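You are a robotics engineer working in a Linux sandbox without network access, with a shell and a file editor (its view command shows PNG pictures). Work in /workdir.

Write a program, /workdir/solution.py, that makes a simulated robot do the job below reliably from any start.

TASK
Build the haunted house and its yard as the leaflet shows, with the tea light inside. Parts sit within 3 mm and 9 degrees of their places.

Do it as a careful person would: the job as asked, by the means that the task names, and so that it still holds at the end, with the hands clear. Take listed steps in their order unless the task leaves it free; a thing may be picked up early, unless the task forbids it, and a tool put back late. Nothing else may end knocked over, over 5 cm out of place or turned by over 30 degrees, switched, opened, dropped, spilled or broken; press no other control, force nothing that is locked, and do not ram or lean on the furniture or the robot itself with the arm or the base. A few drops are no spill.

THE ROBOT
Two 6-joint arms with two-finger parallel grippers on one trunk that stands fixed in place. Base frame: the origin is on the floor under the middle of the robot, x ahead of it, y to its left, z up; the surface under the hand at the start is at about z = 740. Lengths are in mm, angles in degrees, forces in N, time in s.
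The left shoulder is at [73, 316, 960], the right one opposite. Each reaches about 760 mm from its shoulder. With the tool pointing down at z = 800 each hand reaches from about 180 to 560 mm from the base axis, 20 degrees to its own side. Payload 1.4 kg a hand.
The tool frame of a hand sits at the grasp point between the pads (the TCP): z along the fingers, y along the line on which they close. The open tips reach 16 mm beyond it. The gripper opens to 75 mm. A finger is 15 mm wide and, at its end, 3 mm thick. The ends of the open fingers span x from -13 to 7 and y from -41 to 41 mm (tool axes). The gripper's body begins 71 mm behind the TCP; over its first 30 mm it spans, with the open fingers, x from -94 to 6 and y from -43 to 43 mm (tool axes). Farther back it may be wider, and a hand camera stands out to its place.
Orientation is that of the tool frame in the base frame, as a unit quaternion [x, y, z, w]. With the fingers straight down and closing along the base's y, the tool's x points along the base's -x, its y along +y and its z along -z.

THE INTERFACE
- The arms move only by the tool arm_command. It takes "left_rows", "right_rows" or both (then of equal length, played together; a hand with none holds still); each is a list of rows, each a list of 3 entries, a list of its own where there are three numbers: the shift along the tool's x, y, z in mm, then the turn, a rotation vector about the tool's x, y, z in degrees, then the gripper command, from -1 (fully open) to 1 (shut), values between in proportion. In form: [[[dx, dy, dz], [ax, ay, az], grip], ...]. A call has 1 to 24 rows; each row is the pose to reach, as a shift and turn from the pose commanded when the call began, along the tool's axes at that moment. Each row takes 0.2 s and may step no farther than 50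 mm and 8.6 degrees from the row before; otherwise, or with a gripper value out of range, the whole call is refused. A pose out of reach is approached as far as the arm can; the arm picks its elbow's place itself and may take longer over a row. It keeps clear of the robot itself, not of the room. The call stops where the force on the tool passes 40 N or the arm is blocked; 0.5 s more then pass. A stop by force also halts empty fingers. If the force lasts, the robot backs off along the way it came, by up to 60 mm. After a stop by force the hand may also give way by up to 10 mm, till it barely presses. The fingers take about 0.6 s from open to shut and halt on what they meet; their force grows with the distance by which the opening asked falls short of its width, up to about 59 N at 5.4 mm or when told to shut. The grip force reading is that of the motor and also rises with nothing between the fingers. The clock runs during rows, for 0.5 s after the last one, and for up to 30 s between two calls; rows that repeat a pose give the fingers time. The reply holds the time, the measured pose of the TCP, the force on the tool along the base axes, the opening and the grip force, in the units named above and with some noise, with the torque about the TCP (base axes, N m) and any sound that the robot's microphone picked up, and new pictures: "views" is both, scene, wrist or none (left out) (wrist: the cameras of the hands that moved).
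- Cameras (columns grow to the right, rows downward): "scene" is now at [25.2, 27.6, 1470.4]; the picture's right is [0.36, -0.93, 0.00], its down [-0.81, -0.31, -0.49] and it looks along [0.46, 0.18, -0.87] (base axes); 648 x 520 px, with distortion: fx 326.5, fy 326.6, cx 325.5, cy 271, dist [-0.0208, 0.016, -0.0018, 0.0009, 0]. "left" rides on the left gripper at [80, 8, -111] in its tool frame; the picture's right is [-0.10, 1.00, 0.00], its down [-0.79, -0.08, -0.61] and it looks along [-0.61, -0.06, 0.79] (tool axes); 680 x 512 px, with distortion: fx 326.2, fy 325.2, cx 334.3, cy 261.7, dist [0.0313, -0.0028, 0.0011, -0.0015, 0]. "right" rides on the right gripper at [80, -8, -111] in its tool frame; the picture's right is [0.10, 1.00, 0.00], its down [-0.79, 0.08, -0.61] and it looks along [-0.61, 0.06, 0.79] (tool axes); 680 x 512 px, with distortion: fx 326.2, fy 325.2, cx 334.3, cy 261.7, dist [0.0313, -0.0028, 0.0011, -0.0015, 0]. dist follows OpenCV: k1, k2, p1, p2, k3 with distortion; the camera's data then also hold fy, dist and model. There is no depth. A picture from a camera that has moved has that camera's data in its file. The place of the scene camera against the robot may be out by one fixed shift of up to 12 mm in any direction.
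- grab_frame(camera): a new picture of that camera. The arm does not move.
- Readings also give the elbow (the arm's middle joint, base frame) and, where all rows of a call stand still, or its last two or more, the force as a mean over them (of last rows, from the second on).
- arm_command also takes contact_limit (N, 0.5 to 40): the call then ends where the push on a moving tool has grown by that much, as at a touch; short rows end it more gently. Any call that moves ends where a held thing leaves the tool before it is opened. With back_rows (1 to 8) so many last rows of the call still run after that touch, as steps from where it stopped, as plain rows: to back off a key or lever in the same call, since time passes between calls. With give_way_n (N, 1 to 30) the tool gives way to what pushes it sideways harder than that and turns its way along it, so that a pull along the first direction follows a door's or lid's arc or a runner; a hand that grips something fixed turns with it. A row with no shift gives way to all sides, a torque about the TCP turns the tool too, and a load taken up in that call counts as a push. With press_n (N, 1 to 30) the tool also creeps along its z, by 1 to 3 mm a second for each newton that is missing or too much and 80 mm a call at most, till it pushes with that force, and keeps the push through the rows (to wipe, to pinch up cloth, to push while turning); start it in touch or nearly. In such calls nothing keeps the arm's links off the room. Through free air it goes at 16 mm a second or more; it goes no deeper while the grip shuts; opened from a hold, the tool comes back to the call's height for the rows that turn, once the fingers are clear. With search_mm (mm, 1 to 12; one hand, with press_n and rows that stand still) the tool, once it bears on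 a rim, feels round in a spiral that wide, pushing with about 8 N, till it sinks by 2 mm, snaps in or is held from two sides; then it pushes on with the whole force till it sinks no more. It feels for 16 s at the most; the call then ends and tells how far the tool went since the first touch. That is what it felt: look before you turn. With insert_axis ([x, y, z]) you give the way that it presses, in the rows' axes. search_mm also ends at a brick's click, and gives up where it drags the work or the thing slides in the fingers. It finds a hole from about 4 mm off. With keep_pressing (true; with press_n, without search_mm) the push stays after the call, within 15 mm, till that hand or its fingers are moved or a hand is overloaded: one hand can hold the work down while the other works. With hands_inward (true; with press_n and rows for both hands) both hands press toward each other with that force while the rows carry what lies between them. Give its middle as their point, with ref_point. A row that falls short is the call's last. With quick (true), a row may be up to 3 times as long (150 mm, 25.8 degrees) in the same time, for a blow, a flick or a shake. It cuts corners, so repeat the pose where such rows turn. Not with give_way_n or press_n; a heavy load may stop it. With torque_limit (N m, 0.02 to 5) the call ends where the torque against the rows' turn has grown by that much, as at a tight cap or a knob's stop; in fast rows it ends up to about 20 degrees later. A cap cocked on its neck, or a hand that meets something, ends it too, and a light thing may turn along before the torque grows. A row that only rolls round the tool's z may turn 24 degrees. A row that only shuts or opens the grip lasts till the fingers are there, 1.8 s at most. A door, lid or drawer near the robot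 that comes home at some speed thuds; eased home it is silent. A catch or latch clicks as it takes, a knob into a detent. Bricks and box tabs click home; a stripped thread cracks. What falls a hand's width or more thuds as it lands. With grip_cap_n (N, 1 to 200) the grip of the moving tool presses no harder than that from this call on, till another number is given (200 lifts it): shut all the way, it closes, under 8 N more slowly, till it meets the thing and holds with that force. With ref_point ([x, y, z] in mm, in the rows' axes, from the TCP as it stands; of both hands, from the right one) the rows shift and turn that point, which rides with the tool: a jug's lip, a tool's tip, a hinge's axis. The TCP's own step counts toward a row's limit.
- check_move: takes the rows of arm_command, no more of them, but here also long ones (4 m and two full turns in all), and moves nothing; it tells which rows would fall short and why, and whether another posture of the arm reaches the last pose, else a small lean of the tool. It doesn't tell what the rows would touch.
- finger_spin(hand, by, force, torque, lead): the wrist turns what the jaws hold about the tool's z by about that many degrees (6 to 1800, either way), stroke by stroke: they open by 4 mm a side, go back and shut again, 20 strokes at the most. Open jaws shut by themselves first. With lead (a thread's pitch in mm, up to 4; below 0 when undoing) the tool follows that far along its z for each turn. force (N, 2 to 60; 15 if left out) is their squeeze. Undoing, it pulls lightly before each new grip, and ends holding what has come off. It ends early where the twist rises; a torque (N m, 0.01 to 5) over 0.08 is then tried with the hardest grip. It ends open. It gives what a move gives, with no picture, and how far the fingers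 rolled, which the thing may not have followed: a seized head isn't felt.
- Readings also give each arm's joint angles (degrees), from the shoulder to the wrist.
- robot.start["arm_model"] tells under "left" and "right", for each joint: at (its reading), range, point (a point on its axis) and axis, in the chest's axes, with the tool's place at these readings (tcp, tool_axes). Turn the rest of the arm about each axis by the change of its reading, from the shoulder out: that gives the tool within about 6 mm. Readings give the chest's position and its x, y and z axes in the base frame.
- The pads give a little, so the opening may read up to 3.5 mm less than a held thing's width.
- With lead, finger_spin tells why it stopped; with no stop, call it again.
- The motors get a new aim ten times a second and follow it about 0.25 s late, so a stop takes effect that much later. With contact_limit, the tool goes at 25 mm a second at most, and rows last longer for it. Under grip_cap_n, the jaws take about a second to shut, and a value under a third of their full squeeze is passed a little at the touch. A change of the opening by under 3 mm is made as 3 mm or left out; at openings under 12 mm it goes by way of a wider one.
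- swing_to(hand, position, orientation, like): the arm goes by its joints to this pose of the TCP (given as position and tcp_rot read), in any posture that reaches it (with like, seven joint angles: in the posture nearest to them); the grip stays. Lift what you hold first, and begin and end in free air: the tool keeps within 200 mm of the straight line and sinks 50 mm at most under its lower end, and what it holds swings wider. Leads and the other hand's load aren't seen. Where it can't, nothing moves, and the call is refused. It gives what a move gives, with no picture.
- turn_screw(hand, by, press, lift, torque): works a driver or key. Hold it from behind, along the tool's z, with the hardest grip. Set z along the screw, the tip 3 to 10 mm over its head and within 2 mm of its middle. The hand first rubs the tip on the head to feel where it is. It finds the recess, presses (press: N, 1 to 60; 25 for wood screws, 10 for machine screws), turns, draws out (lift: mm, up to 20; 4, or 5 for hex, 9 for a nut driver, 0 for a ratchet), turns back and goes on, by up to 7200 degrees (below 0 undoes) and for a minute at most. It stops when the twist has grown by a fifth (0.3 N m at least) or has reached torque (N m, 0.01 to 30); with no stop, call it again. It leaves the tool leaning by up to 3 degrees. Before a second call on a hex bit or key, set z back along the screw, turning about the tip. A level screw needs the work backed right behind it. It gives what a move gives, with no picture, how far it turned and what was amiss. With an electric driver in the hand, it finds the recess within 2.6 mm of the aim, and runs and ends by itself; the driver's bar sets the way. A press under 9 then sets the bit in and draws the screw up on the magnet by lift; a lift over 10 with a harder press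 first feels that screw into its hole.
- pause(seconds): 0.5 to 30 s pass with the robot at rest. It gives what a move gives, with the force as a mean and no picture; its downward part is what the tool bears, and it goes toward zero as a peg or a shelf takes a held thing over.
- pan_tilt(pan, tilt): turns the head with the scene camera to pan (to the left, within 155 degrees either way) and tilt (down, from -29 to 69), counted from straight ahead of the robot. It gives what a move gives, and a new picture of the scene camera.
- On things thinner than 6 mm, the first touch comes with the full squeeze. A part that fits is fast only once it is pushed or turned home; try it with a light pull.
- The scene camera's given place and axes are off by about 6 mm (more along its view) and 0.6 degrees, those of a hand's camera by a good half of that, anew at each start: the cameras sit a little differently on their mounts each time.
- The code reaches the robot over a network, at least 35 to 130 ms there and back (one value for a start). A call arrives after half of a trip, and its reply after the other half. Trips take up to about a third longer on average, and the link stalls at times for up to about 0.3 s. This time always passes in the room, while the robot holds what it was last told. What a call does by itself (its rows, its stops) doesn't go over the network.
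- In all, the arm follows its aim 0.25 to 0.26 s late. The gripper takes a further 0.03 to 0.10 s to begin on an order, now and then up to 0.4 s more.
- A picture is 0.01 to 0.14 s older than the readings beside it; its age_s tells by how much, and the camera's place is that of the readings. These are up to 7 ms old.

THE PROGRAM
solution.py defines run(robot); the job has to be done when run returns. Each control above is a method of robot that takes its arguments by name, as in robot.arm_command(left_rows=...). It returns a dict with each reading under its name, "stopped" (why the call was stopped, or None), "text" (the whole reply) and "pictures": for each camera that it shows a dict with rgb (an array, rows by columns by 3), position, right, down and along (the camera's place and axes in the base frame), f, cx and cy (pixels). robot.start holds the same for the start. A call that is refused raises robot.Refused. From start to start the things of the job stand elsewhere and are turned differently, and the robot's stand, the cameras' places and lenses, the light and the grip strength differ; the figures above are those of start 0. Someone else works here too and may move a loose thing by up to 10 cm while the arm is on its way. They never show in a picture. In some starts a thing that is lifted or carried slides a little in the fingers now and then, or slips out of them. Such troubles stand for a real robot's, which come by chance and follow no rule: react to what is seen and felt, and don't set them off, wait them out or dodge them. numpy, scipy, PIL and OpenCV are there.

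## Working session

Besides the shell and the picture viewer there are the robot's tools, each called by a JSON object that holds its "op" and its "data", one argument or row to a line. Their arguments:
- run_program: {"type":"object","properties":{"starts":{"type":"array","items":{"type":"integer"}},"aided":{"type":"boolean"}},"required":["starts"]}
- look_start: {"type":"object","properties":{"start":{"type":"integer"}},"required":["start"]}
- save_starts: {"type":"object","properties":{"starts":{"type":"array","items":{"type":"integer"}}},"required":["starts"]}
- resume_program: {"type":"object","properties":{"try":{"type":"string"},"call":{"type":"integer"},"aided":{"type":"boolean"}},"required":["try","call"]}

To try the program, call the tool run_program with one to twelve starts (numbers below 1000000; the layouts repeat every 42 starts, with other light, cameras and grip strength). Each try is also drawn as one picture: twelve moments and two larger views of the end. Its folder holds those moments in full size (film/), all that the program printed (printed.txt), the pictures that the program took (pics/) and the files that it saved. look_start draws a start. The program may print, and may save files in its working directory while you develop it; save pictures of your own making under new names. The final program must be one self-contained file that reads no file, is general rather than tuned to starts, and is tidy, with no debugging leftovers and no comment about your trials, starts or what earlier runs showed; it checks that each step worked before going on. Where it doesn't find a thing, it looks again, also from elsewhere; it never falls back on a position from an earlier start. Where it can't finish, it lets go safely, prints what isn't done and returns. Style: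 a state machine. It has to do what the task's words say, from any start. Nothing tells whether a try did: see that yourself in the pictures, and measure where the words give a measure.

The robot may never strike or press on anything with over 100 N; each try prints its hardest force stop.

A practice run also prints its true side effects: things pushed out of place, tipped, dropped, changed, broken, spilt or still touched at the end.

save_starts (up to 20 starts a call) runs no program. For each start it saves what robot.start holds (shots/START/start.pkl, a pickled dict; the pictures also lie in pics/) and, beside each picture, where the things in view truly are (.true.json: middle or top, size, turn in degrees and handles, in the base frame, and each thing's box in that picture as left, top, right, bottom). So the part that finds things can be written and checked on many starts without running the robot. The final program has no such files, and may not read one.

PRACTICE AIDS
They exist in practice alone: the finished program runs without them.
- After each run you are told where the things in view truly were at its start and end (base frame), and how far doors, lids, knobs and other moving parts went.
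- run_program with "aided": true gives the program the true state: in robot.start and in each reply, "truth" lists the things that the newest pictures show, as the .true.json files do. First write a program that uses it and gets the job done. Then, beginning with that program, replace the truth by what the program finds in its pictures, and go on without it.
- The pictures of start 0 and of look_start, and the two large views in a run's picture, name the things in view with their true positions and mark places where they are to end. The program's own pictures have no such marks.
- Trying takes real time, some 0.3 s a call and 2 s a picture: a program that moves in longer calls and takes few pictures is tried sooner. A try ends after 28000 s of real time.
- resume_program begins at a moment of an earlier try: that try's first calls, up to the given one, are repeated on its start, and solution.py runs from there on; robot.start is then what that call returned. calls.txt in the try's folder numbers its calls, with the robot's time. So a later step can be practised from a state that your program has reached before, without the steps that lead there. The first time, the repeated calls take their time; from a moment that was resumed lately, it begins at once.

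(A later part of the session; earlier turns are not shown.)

View /workdir/tmp/g0.png

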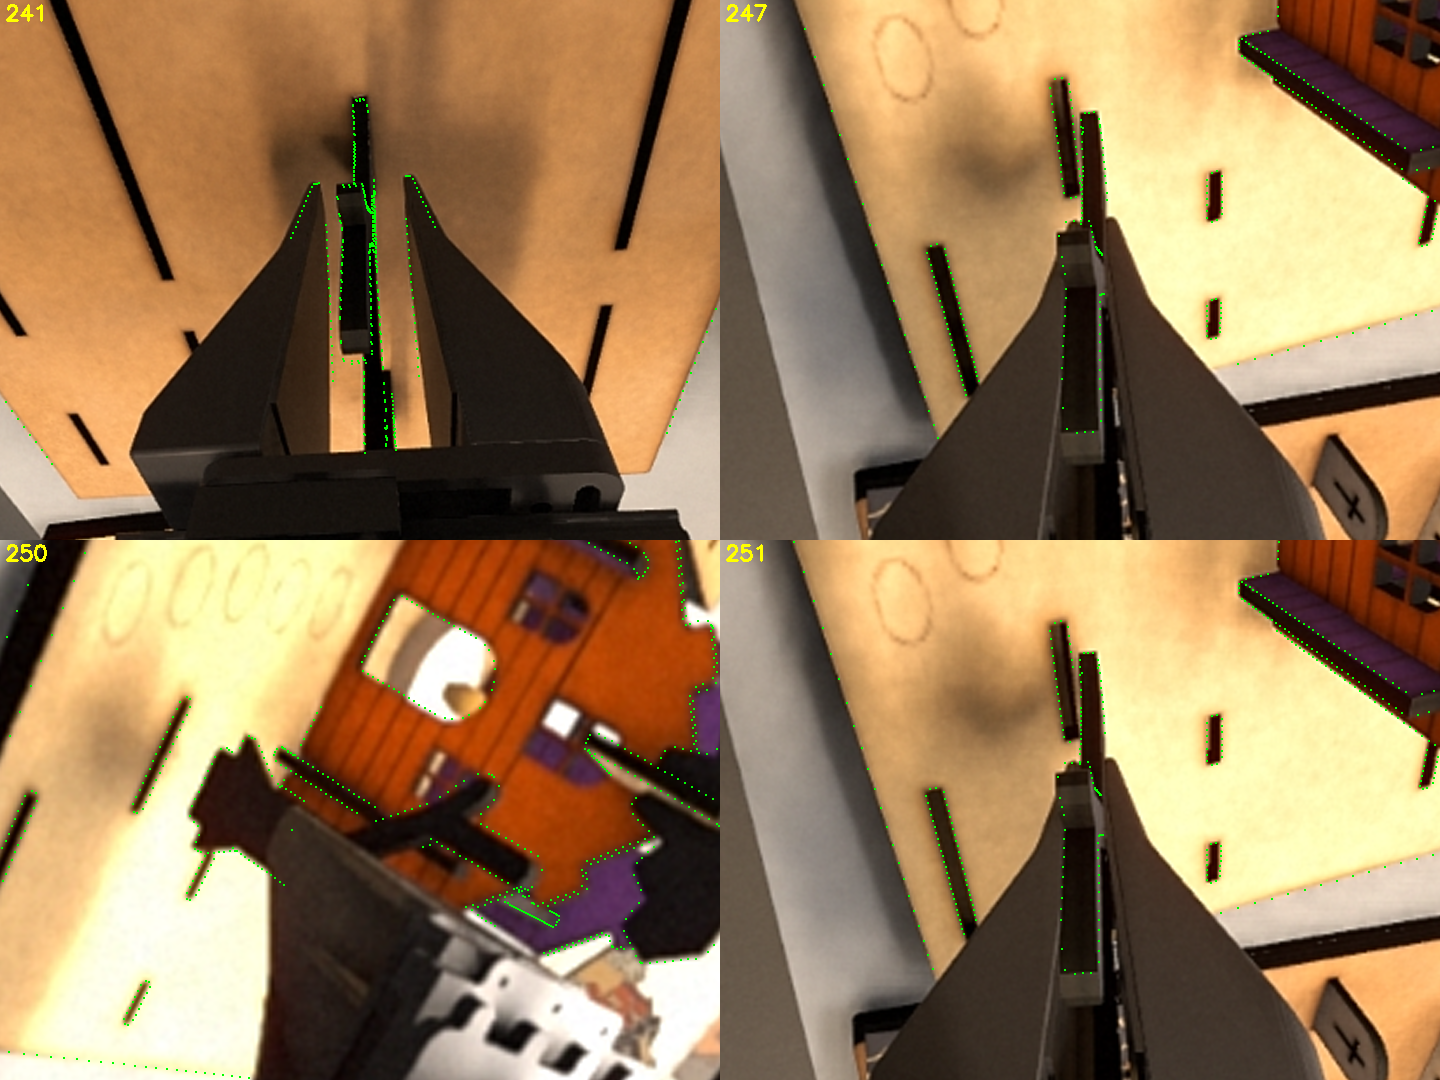

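```bash
cd /workdir/dev; wc -l src/*.py; cat src/70_skills.py
```

```text
   167 src/10_geometry.py
   175 src/20_models.py
    94 src/25_bodies.py
   134 src/28_kit.py
   159 src/30_belief.py
   192 src/35_room.py
   202 src/40_vision.py
   134 src/45_eyes.py
   128 src/50_moving.py
   327 src/60_planning.py
   204 src/65_finding.py
   360 src/70_skills.py
   223 src/80_job.py
  2499 total
# --------------------------------------------------------------------------
# Skills: taking hold, measuring what is held, fitting it, letting go
# --------------------------------------------------------------------------

IN_FINGERS = np.array([0.7, 0.2, 0.7, 0.3, 0.7, 0.3])  # doubt about a held piece, in the tool's axes
SLIPS = np.array([1.0, 0, 1.0, 0, 1.5, 0])  # how it may slide there
SEATED, LAID = [0.3, 0.3, 0.15, 0.6, 0.2, 0.4], [1.5, 1.5, 0.3, 0.3, 0.3, 1.5]
NUDGED = np.array([1.0, 1.0, 0, 0, 0, 0.5])
FLEX, PAD_GIVE = [0.1, 0.15, 0.2, 0.6, 0.6, 0.5], [0.5, 0.3, 0.5, 1.0, 0.7, 0.7]  # under a push, unseen by the motors
LANDING = np.array([0, -2.2])  # where a leading edge is set down: along its joint, and across it toward the far wall
SOFT_GRIP, FULL_GRIP = 25, 200


def rubbing(phase, force):
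    """A sideways force that goes round a figure of eight once while the phase goes from 0 to 1."""
    return force * np.array([0.6 * math.sin(4 * math.pi * phase), math.sin(2 * math.pi * phase), 0])


class Hand:
    """One hand at work on one thing."""

    def __init__(self, finder, side, name, grasp):
        self.finder, self.belief, self.arms, self.eyes = finder, finder.belief, finder.arms, finder.eyes
        self.side, self.name, self.grasp = side, name, grasp

    def holds(self):
        return self.belief.things[self.name].parent == self.side

    def grips(self):
        return abs(self.belief.arms[self.side].opening + 1 - self.grasp.width) < 1.8 + 0.07 * self.grasp.width

    def check_grip(self):
        if not self.grips():
            raise Trouble(f"the {self.name} is not between the fingers")

    def tool_for(self, pose):
        """Where the tool is when the held piece is at this pose."""
        return pose @ inv(self.belief.local(self.name))

    def way_out(self, tool):
        """A straight way or two from a grasp to free air: along the fingers, then up."""
        room, ways = Room(self.belief), []
        opening = (1 - self.arms.grips[self.side]) * FULL_OPENING / 2
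        for back, up in itertools.product((0, 18, BACK_OFF, 45, 60, 85), (0, 25, 50, 80, 110)):
            way = [tool @ shift(z=-back), shift(z=up) @ tool @ shift(z=-back)]
            if back + up > 30 and slack(self.belief.postures(self.side, np.array(way))).min() > 1:
                passed = np.array(between(tool, way[0], 12) + between(*way, 12))
                free = room.clearance(self.side, passed, opening, alone=True)
                ways.append((math.hypot(back, up) / 8 + 1.2 * up / 50 - min(free[-1], 18) - 5 * min(free.min(), 4), way))
        if not ways:
            raise NoRoute(f"no way to the {self.name}")
        return min(ways, key=lambda entry: entry[0])[1]

    @property
    def carrier(self):
        """The board that the thing stands in, or the loose thing itself."""
        return self.belief.things[self.name].parent or self.name

    def sight(self):
        """Find the thing and its board in the hand's own picture; gives the carrier's fit."""
        picture = self.eyes.take(self.side)
        self.eyes.fingers(picture)
        if self.carrier in LOOSE:
            self.finder.boards_in(picture)
        fit = self.eyes.find(picture, self.carrier, LOOSE_MOVES if self.carrier in LOOSE else BOARD_MOVES)
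        if fit and self.carrier != self.name:
            self.eyes.find(picture, self.name)
        return fit

    def take_hold(self, lean):
        def grip():
            return self.belief.pose(self.name) @ turn(0, lean) @ self.grasp.pose

        self.arms.set_opening(self.side, jaw_gap(self.grasp, True))
        planned = grip()
        corner, start = self.way_out(planned)
        self.arms.go(self.side, start, [corner, planned])
        if not self.sight():
            raise Missing(self.carrier)
        if gap(planned, grip())[0] > 12:
            raise Trouble(f"the {self.name} has moved")
        planned, corner = grip(), grip() @ inv(planned) @ corner
        self.arms.slide(self.side, corner, planned)
        fit = self.sight()
        if fit is not None and fit.share < 0.25 or gap(planned, grip())[0] > 9:
            self.arms.slide(self.side, corner, start)
            raise Missing(self.carrier)
        self.arms.settle(self.side, grip(), (2.0, 0.9, 2.0))
        self.arms.jaws(self.side, 0, grip_cap_n=SOFT_GRIP if self.name == "tea light" else FULL_GRIP)
        self.check_grip()

    def attach(self):
        """The pads have centred the piece and set it square between them."""
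        off = untwist(inv(self.belief.pose(self.side)) @ self.belief.pose(self.name) @ self.grasp.pose)
        self.belief.put(self.name, self.side, twist(off * (1, 0, 1, 0, 1, 0)) @ inv(self.grasp.pose), [0] * 6)
        self.belief.loosen(self.name, IN_FINGERS, self.grasp.pose)

    def draw_out(self, spot, height):
        """Lift the piece straight out of its joint, rocking it if it binds. Tells whether it came; else it is put back."""
        start, piece = self.belief.pose(self.side), self.belief.pose(self.name)
        up = (self.belief.pose(spot.board) @ spot.place)[:3, 2] if spot.board else np.array([0, 0, 1.0])
        for sideways in (0, 0.8, 1.5):
            if sideways:
                self.arms.play(self.side, [self.arms.bearing(
                    self.side, shift(*part * spot.stroke * up) @ start, piece[:3, :3] @ rubbing(2 * part, sideways) + 1.5 * up,
                    piece[:3, 3]) for part in np.linspace(0, 1, 24)])
            self.arms.slide(self.side, shift(*height * up) @ start, step=6)
            self.check_grip()
            self.shortfall = height - (self.belief.pose(self.side) - start)[:3, 3] @ up
            if spot.joint == "flat" or self.shortfall < 5.3:
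                return True
            self.arms.slide(self.side, start, step=6)
        return False

    def get_clear(self, spot):
        """Lift the piece off a joint, if it is still at it."""
        x, y, z = (inv(self.belief.pose(spot.board) @ spot.place) @ self.belief.pose(self.name))[:3, 3]
        if math.hypot(x, y) < 15 and z < spot.stroke + 6:
            self.draw_out(spot, spot.stroke + HOVER - z)

    def set_down(self):
        """Lower the piece onto whatever is under it, and let go."""
        tools = np.array([shift(z=-depth) @ self.belief.pose(self.side) for depth in range(0, 400, 4)])
        self.arms.slide(self.side, tools[np.argmax(Room(self.belief).clearance(self.side, tools) < 2)])
        self.let_go()
        self.belief.attach(self.name, None, LAID)
        self.withdraw()

    def let_go(self):
        self.arms.relax(self.side)
        self.arms.jaws(self.side, jaw_gap(self.grasp, False), grip_cap_n=FULL_GRIP)

    def withdraw(self):
        self.arms.slide(self.side, *self.way_out(self.belief.pose(self.side)), step=12)

    def leave(self, spot, pose):
        """Let go of the piece, which sits at a spot, and draw the hand back."""
        self.let_go()
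        if spot.joint == "flat":
            pose = inv(self.belief.pose(spot.board)) @ self.belief.pose(self.name)
            self.belief.put(self.name, spot.board, flat(*pose[:2, 3], 0, heading(pose)), LAID)
        else:
            self.belief.put(self.name, spot.board, pose, SEATED)
        self.withdraw()

    def drag(self, board, goal):
        """Slide a board over the table."""
        here, riders = self.belief.pose(board), Room(self.belief).lying_on(board)
        hold, pull = inv(here) @ self.belief.pose(self.side), unit(goal[:3, 3] - here[:3, 3])
        force = (2.0 if board == "base" else 4.0) * pull + (0, 0, 0.7)
        self.arms.play(self.side, [self.arms.bearing(self.side, pose @ hold, force, pose[:3, 3])
                                   for pose in [here] + between(here, goal, 10, 2.5)])
        self.let_go()
        moved = self.belief.pose(self.side) @ inv(hold)
        self.belief.put(board, None, flat(*moved[:2, 3], TOP, heading(moved)), [2.5, 2.5, 0.1, 0.05, 0.05, 1.5])
        for name in riders:
            self.belief.put(name, None, self.belief.pose(board) @ inv(here) @ self.belief.pose(name), LOOSE_MOVES)
        self.withdraw()


class Fitting:
    """A held piece is fitted at a spot, watched by the other hand's camera."""

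    def __init__(self, hand, spot, pose, manner):
        self.hand, self.spot, self.pose, self.manner = hand, spot, pose, manner
        self.belief, self.arms, self.eyes = hand.belief, hand.arms, hand.eyes
        self.side, self.name, self.watcher = hand.side, hand.name, None
        self.edge, self.draw, self.lean = hooking(spot.joint, manner) if manner else (np.zeros(3), 1, 0.0)
        self.aim = LANDING * bool(manner)

    def seat(self):
        """Where the piece is to end; a cross-lap follows the pieces that it goes onto."""
        belief, mouth, offset = self.belief, self.pose @ shift(z=self.spot.stroke), np.zeros(3)
        for mate in self.spot.mates:
            moved = inv(mouth) @ belief.local(mate) @ inv(belief.things[mate].nominal) @ mouth
            offset[:2] += np.clip(moved[:2, 3], -2.5, 2.5) / len(self.spot.mates)
        return belief.pose(self.spot.board) @ self.pose @ shift(*offset)

    def state(self):
        """The piece's offsets and turns from its seat."""
        return untwist(inv(self.seat()) @ self.belief.pose(self.name))

    def tool(self, relative):
        return self.hand.tool_for(self.seat() @ relative)

    def leaning(self, along, across, height, lean=90.0):
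        """The piece's pose with its leading edge so far from the joint's mouth."""
        return shift(z=self.spot.stroke) @ leaning(self.edge, np.clip(self.lean, -lean, lean), (along, across * self.draw, height))

    def leading(self, state):
        """How far the leading edge is from the joint's mouth."""
        return (apply(twist(state), [self.edge])[0] - self.edge - (0, 0, self.spot.stroke)) * (1, self.draw, 1)

    def push(self, relative, press, sideways=(0, 0, 0), point=(0, 0, 0), command=None):
        """The command that holds the piece at a pose and has it push; on a slope, it presses more downward than inward."""
        seat = self.seat()
        force = seat[:3, :3] @ sideways - press * unit(seat[:3, 2] + (0, 0, 1))
        return self.arms.bearing(self.side, self.tool(relative), force, apply(seat @ relative, [point])[0], command)

    def arrive(self):
        self.arms.go(self.side, self.tool(self.leaning(*self.aim, HOVER)), [self.tool(np.eye(4))])
        self.hand.check_grip()

    def post_watcher(self):
        """The other hand goes where it sees the piece's face and the board, clear of all that is to come."""
        other, piece, seated = OTHER[self.side], self.belief.pose(self.name), self.tool(np.eye(4))
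        busy = np.array([self.belief.pose(self.side), seated, seated @ shift(z=-60), shift(z=70) @ seated])
        middle = apply(np.array([piece, self.seat()]), SKINS[kind_of(self.name)]).mean((0, 1))
        views = self.eyes.best_views(other, middle, [self.name, self.name, self.spot.board], (160, 360),
                                     facing=None if self.name in LOOSE else piece[:3, 1])
        self.watcher = None
        for view in views[:8]:
            if Room(self.belief).suppose(other, view).from_other_arm(self.side, busy).min() > 10:
                try:
                    self.arms.travel(other, self.arms.posture_for(other, view))
                    self.watcher = other
                    return
                except NoRoute:
                    continue

    def look(self):
        """Pictures of the piece and its joint; tells by how many cameras the board and the piece were seen."""
        seen = Counter()
        for camera in filter(None, (self.watcher, self.side)):
            picture = self.eyes.take(camera)
            slips = None if self.name == "tea light" and camera == self.side else 6 * SLIPS
            seen["board"] += bool(self.eyes.find(picture, self.spot.board, BOARD_MOVES))
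            for mate in self.spot.mates:
                self.eyes.find(picture, mate)
            seen[camera] += bool(self.eyes.find(picture, self.name, slips, self.hand.grasp.pose))
        return seen

    def measure(self):
        """Make sure of where the piece sits in the fingers and where its joint is."""
        self.belief.loosen(self.name, SLIPS, self.hand.grasp.pose)
        self.belief.loosen(self.spot.board, NUDGED)
        for attempt in range(3):
            if attempt or self.watcher is None:
                self.post_watcher()
            seen = self.look()
            if seen["board"] and (seen[self.watcher] or seen[self.side] and (attempt or self.name in LOOSE)):
                return
        if not seen["board"]:
            raise Missing(self.spot.board)

    def glance(self):
        """The state as the cameras show it while the piece is pressed, and arm and pads have given a little."""
        belief, board = self.belief, self.spot.board
        pictures = [self.eyes.take(camera) for camera in (self.watcher, self.side) if camera]
        belief.loosen(board, 0.7 * NUDGED)
        for picture in pictures[:-1]:
            self.eyes.find(picture, board, BOARD_MOVES)
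        unstrained = belief.x.copy(), belief.P.copy()
        belief.loosen((self.side, "wobble"), FLEX)
        belief.loosen(self.name, PAD_GIVE, self.hand.grasp.pose)
        self.eyes.find(pictures[-1], board)
        for picture in pictures:
            self.eyes.find(picture, self.name)
        state = self.state()
        belief.x, belief.P = unstrained
        return state

    def hover(self, relative, tolerance):
        self.arms.slide(self.side, self.tool(relative))
        self.arms.settle(self.side, self.tool(relative), tolerance, self.belief.local(self.name) @ shift(*self.edge), 3)

    def follow(self, *legs):
        """Go through commands, each reached in its number of rows. They may lie beyond the arm's reach."""
        aims = [self.arms.aims[self.side]]
        for aim, rows in legs:
            aims += ramp(aims[-1], aim, rows)
        with suppress(NoRoute):
            self.arms.play(self.side, aims[1:])
        self.hand.check_grip()

    def wiggle(self, relative, press, sideways):
        """Press, and rub round."""
        self.follow(*((self.push(relative @ turn(2, 0.9 * math.cos(6 * math.pi * phase)), press, rubbing(phase, sideways)), 1)
                      for phase in np.linspace(0, 1, 13)))

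    def land(self):
        """Set the leading edge down in the joint's mouth. Where it is seen to have missed, lift it and aim off."""
        for _ in range(4):
            self.hover(self.leaning(*self.aim, 3.5), (1.3, 1.3, 2.0))
            self.arms.slide(self.side, self.tool(self.leaning(*self.aim, -3)), step=2.5)
            along, across, height = self.leading(self.glance())
            if abs(along) < 1.35 and -4 < across < -0.3 and height < 1.2 or height < -0.8 and abs(along) < 2.5 and across < 1:
                return True
            lag = self.leading(self.state())[:2] - self.aim
            self.aim = np.clip(self.aim - 0.75 * ((along, across) - LANDING - 0.55 * lag), LANDING - 4, LANDING + 4)
        return False

    def hook(self):
        """Draw the leading edge against the joint's far wall, and right the piece there; tells whether it has sunk in."""
        pull, landed = np.array([0, 1.3 * self.draw, 0]), self.leading(self.state())[2]
        drawn = self.push(self.leaning(*self.aim, 0), 0, pull, self.edge, self.arms.aims[self.side])
        self.follow((drawn, 4), (drawn, 1), (self.push(self.leaning(0, 0.3, -2), 2.2, pull, self.edge), 2),
                    (self.push(self.leaning(0, 0.3, -4, 3.0), 2.7, pull / 2, self.edge), 6))
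        for sideways in (1.2, 0):
            if self.leading(self.state())[2] < min(landed - 2.2, -3) or self.leading(self.glance())[2] < -2.5:
                return True
            if sideways:
                self.wiggle(self.leaning(0, 0, -3, 2.0), 2.7, sideways)
        return False

    def lower(self):
        """Lower the piece in short steps; where it is held up, centre it anew, and then rub it in."""
        stroke, stalls = self.spot.stroke, 0
        self.hover(shift(z=stroke + 4), (0.9, 0.7, 2.5))
        while self.state()[2] > 1.5:
            wanted = max(self.state()[2] - 9, -2.0)
            self.arms.slide(self.side, self.tool(shift(z=wanted)), step=5)
            self.hand.check_grip()
            height = self.state()[2]
            if height < max(wanted + 3.5, 1.5):
                continue
            stalls += 1
            if stalls > 5:
                return False
            if height < stroke - 4 and (height < TAB + 1.5 or stalls > 2):
                self.wiggle(shift(z=height), self.press, 0.3 * self.press + 0.35 * stalls)
            else:
                self.hover(shift(z=height + 3), 9.0)
                self.belief.loosen(self.spot.board, NUDGED)
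                self.look()
                self.hover(shift(z=height + 3), (0.6, 0.6, 2.5))
        return True

    @property
    def press(self):
        return 1.5 if self.name == "bat" else 2.8

    def press_home(self):
        """Press the piece down, upright, till it is seen to be home."""
        highest, widest = {"recess": (4.0, 4.0), "flat": (3.0, 8.0)}.get(self.spot.joint, (1.6, 3.0))
        if self.manner or self.spot.joint == "flat":
            self.follow((self.push(np.eye(4), self.press), 4))
        for sideways in (0.4, 0.6, 0):
            seen = self.glance()
            if seen[2] < highest or not sideways:
                return seen[2] < highest and norm(seen[:2]) < widest
            self.wiggle(np.eye(4), self.press, sideways * self.press)

    def insert(self):
        """Tells whether the piece went home."""
        if self.spot.joint == "flat":
            self.arms.slide(self.side, self.tool(np.eye(4)), step=5)
        elif not (self.land() and self.hook() if self.manner else self.lower()):
            return False
        return self.press_home()

    def back_out(self):
        """Take the piece off its joint, upright and centred so that it does not bind; tells whether it came."""
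        height = self.state()[2]
        if height < self.spot.stroke - 2.5:
            self.arms.slide(self.side, self.tool(shift(z=height)))
        if not self.hand.draw_out(self.spot, max(self.spot.stroke + 12 - self.state()[2], 4)):
            return False
        self.arms.slide(self.side, self.tool(self.leaning(*self.aim, HOVER)))
        return True
```

```bash
cd /workdir/dev; cat src/80_job.py
```

```text
# --------------------------------------------------------------------------
# The job, as a state machine
# --------------------------------------------------------------------------

MOST_TROUBLES, MOST_FITTINGS, MOST_INSPECTIONS = 8, 3, 3


class State(Enum):
    SURVEY = auto()
    CALIBRATE = auto()
    ARRANGE = auto()
    PLAN = auto()
    PICK = auto()
    CARRY = auto()
    FIT = auto()
    CHECK = auto()
    RECOVER = auto()
    RETRIEVE = auto()
    INSPECT = auto()
    FINISH = auto()
    END = auto()


class Job:
    def __init__(self, robot):
        rng = np.random.default_rng(1)
        self.robot, self.belief = robot, Belief()
        self.arms, self.eyes = Arms(robot, self.belief, rng), Eyes(robot, self.belief, rng)
        self.finder = Finder(robot, self.belief, self.arms, self.eyes)
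        self.spots = STOCK | {name: LYING for name in LOOSE}
        self.planner = Planner(self.belief, self.spots)
        self.todo, self.undone = list(LEAFLET), []
        self.missing, self.unexamined, self.uncalibrated = list(SEARCHES), set(LOOSE), list(SIDE)
        self.arranged, self.inspections = False, 0
        self.troubles, self.tried = Counter(), {name: [] for name in LEAFLET}
        self.slide = self.hop = self.hand = self.fitting = self.trouble = None
        self.misfits = []  # the spots and manners in which the held piece has not gone in

    def run(self):
        state = State.SURVEY
        while state is not State.END:
            state = self.step(state)
        self.report()

    def report(self):
        if self.undone + self.todo:
            print("Not done:", ", ".join(self.undone + self.todo))
        else:
            print("The haunted house and its yard are built.")

    def step(self, state):
        try:
            return getattr(self, state.name.lower())()
        except (Trouble, self.robot.Refused) as trouble:
            print(f"{state.name.lower()}: {trouble}")
            self.trouble = trouble
            self.troubles[self.current()] += 1
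            if self.troubles[self.current()] > MOST_TROUBLES + 4:
                return State.END if state is State.FINISH else State.FINISH
            return State.RECOVER

    def current(self):
        return self.todo[0] if self.todo else None

    def holding(self):
        return self.hand is not None and self.hand.holds()

    def give_up(self, name):
        """Leave a piece out, and with it those that rest on it."""
        if name in self.todo:
            self.todo.remove(name)
            self.undone.append(name)
        for other in (other for other, spot in LEAFLET.items() if name in spot.mates):
            self.give_up(other)

    def survey(self):
        self.unexamined |= set(self.missing) & set(LOOSE)
        self.missing = self.finder.survey(self.missing)
        if set(self.missing) & set(BOARDS):
            print("not found:", ", ".join(self.missing))
            return State.FINISH
        for name in self.missing:
            self.unexamined.discard(name)
            self.give_up(name)
        self.missing = []
        return State.CARRY if self.holding() else State.CALIBRATE

    def calibrate(self):
        while self.uncalibrated:
            self.finder.calibrate(self.uncalibrated[0])
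            self.uncalibrated.pop(0)
        for name in sorted(self.unexamined):
            self.finder.examine(name)
            self.unexamined.discard(name)
        return State.PLAN if self.arranged else State.ARRANGE

    def arrange(self):
        """Draw the base, or a rack, nearer where the arms could not do the rest well."""
        self.slide = self.slide or self.planner.arrangement(self.todo, self.finder.front)
        if self.slide is None:
            self.arranged = True
            return State.PLAN
        for name in self.planner.swept(self.slide):
            self.hop = self.planner.next_hop(name, self.tried[name], aside=True)
            return State.PICK
        slide, self.slide = self.slide, None
        start = slide.handle.start
        self.hand = Hand(self.finder, start.hand, start.name, start.grasps[slide.handle.index])
        self.hand.take_hold(0)
        self.planner.slid[slide.board] += 1
        self.hand.drag(slide.board, slide.goal)
        if not self.hand.sight():
            raise Missing(slide.board)
        self.unexamined |= {name for name in LOOSE if slide.board == "right rack"}
        return State.CALIBRATE

    def plan(self):
        if self.troubles[self.current()] >= MOST_TROUBLES:
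            self.give_up(self.current())
        if not self.todo:
            return State.INSPECT
        name = self.planner.in_the_way(self.current())
        self.hop = self.planner.next_hop(name or self.current(), self.tried[name or self.current()], aside=bool(name))
        return State.PICK

    def pick(self):
        start, index = self.hop.start, self.hop.index
        self.hand = Hand(self.finder, start.hand, start.name, start.grasps[index])
        self.fitting, self.misfits = None, []
        self.tried[start.name].append((start.hand, index))
        self.hand.take_hold(start.manner(index))
        place = self.belief.things[start.name].nominal
        self.hand.attach()
        if not self.hand.draw_out(start.spot, start.spot.stroke + HOVER):
            self.hand.leave(start.spot, place)
            raise Trouble(f"the {start.name} binds")
        return State.CARRY

    def carry(self):
        end, manner = self.planner.end_for(self.hop, self.misfits)
        self.fitting = Fitting(self.hand, end.spot, end.pose, manner)
        self.fitting.arrive()
        return State.FIT

    def fit(self):
        fitting = self.fitting
        for _ in range(MOST_FITTINGS):
            fitting.measure()
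            if fitting.insert() or not fitting.back_out():
                self.spots[fitting.name] = fitting.spot
                self.hand.leave(fitting.spot, fitting.pose)
                return State.CHECK
        self.misfits.append((fitting.spot, fitting.manner))
        raise Trouble(f"the {fitting.name} does not go in")

    def check(self):
        name, fitting = self.hand.name, self.fitting
        if not self.finder.confirm(name, [camera for camera in (fitting.watcher, fitting.side) if camera]):
            self.belief.loosen(name, LOOSE_IN_PLACE)
            raise Trouble(f"the {name} does not sit in its place")
        if fitting.spot is LEAFLET[name]:
            self.todo.remove(name)
        return State.PLAN if self.arranged else State.ARRANGE

    def recover(self):
        """Get the hand free, and go on from what the trouble has left."""
        if self.holding() and not self.hand.grips():
            return State.RETRIEVE
        if self.holding():
            self.hand.get_clear(self.fitting.spot if self.fitting else self.hop.start.spot)
        elif self.hand is not None and self.arms.grips[self.hand.side] == 1:
            self.hand.let_go()
            self.hand.withdraw()
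        if isinstance(self.trouble, NoWay):
            self.arranged, self.slide = False, None
        if isinstance(self.trouble, Missing):
            self.missing = [name for name in SEARCHES if name == self.trouble.name or name in self.missing]
        if self.missing:
            return State.SURVEY
        return State.CARRY if self.holding() else State.CALIBRATE

    def retrieve(self):
        """Find a piece that has slipped from the fingers: in the joint that it was over, or else on the table."""
        name, last = self.hand.name, self.belief.pose(self.hand.name)
        self.belief.attach(name, None, LOOSE_IN_PLACE)
        self.hand.let_go()
        self.hand.withdraw()
        for station in filter(None, (self.hop.start, self.fitting)):
            spot = station.spot
            if spot.board and gap(self.belief.pose(spot.board) @ station.pose, last)[0] < spot.stroke + 30:
                self.belief.put(name, spot.board, station.pose, SEATED)
                if self.finder.confirm(name):
                    self.spots[name] = self.spots[name] if station is self.hop.start else spot
                    return State.PLAN
        self.spots[name] = LYING
        if name in LOOSE:
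            self.belief.put(name, None, flat(*last[:2, 3], TOP, 0), LOOSE_MOVES)
            self.missing.append(name)
            return State.SURVEY
        self.belief.put(name, None, NOWHERE, [0] * 6)
        self.give_up(name)
        return State.PLAN

    def inspect(self):
        """Look over the whole work; a piece that has come out of its place is fitted anew, unless others rest on it."""
        self.inspections += 1
        built = [name for name in LEAFLET if name not in self.undone]
        for name in self.finder.displaced(built):
            covered = name == "tea light" or any(name in LEAFLET[other].mates for other in built)
            self.belief.loosen(name, LOOSE_IN_PLACE)
            (self.undone if covered or self.inspections >= MOST_INSPECTIONS else self.todo).append(name)
        return State.PLAN if self.todo else State.FINISH

    def finish(self):
        if self.holding():
            self.hand.set_down()
        for hand in SIDE:
            self.arms.park(hand)
        return State.END


def run(robot):
    Job(robot).run()
```

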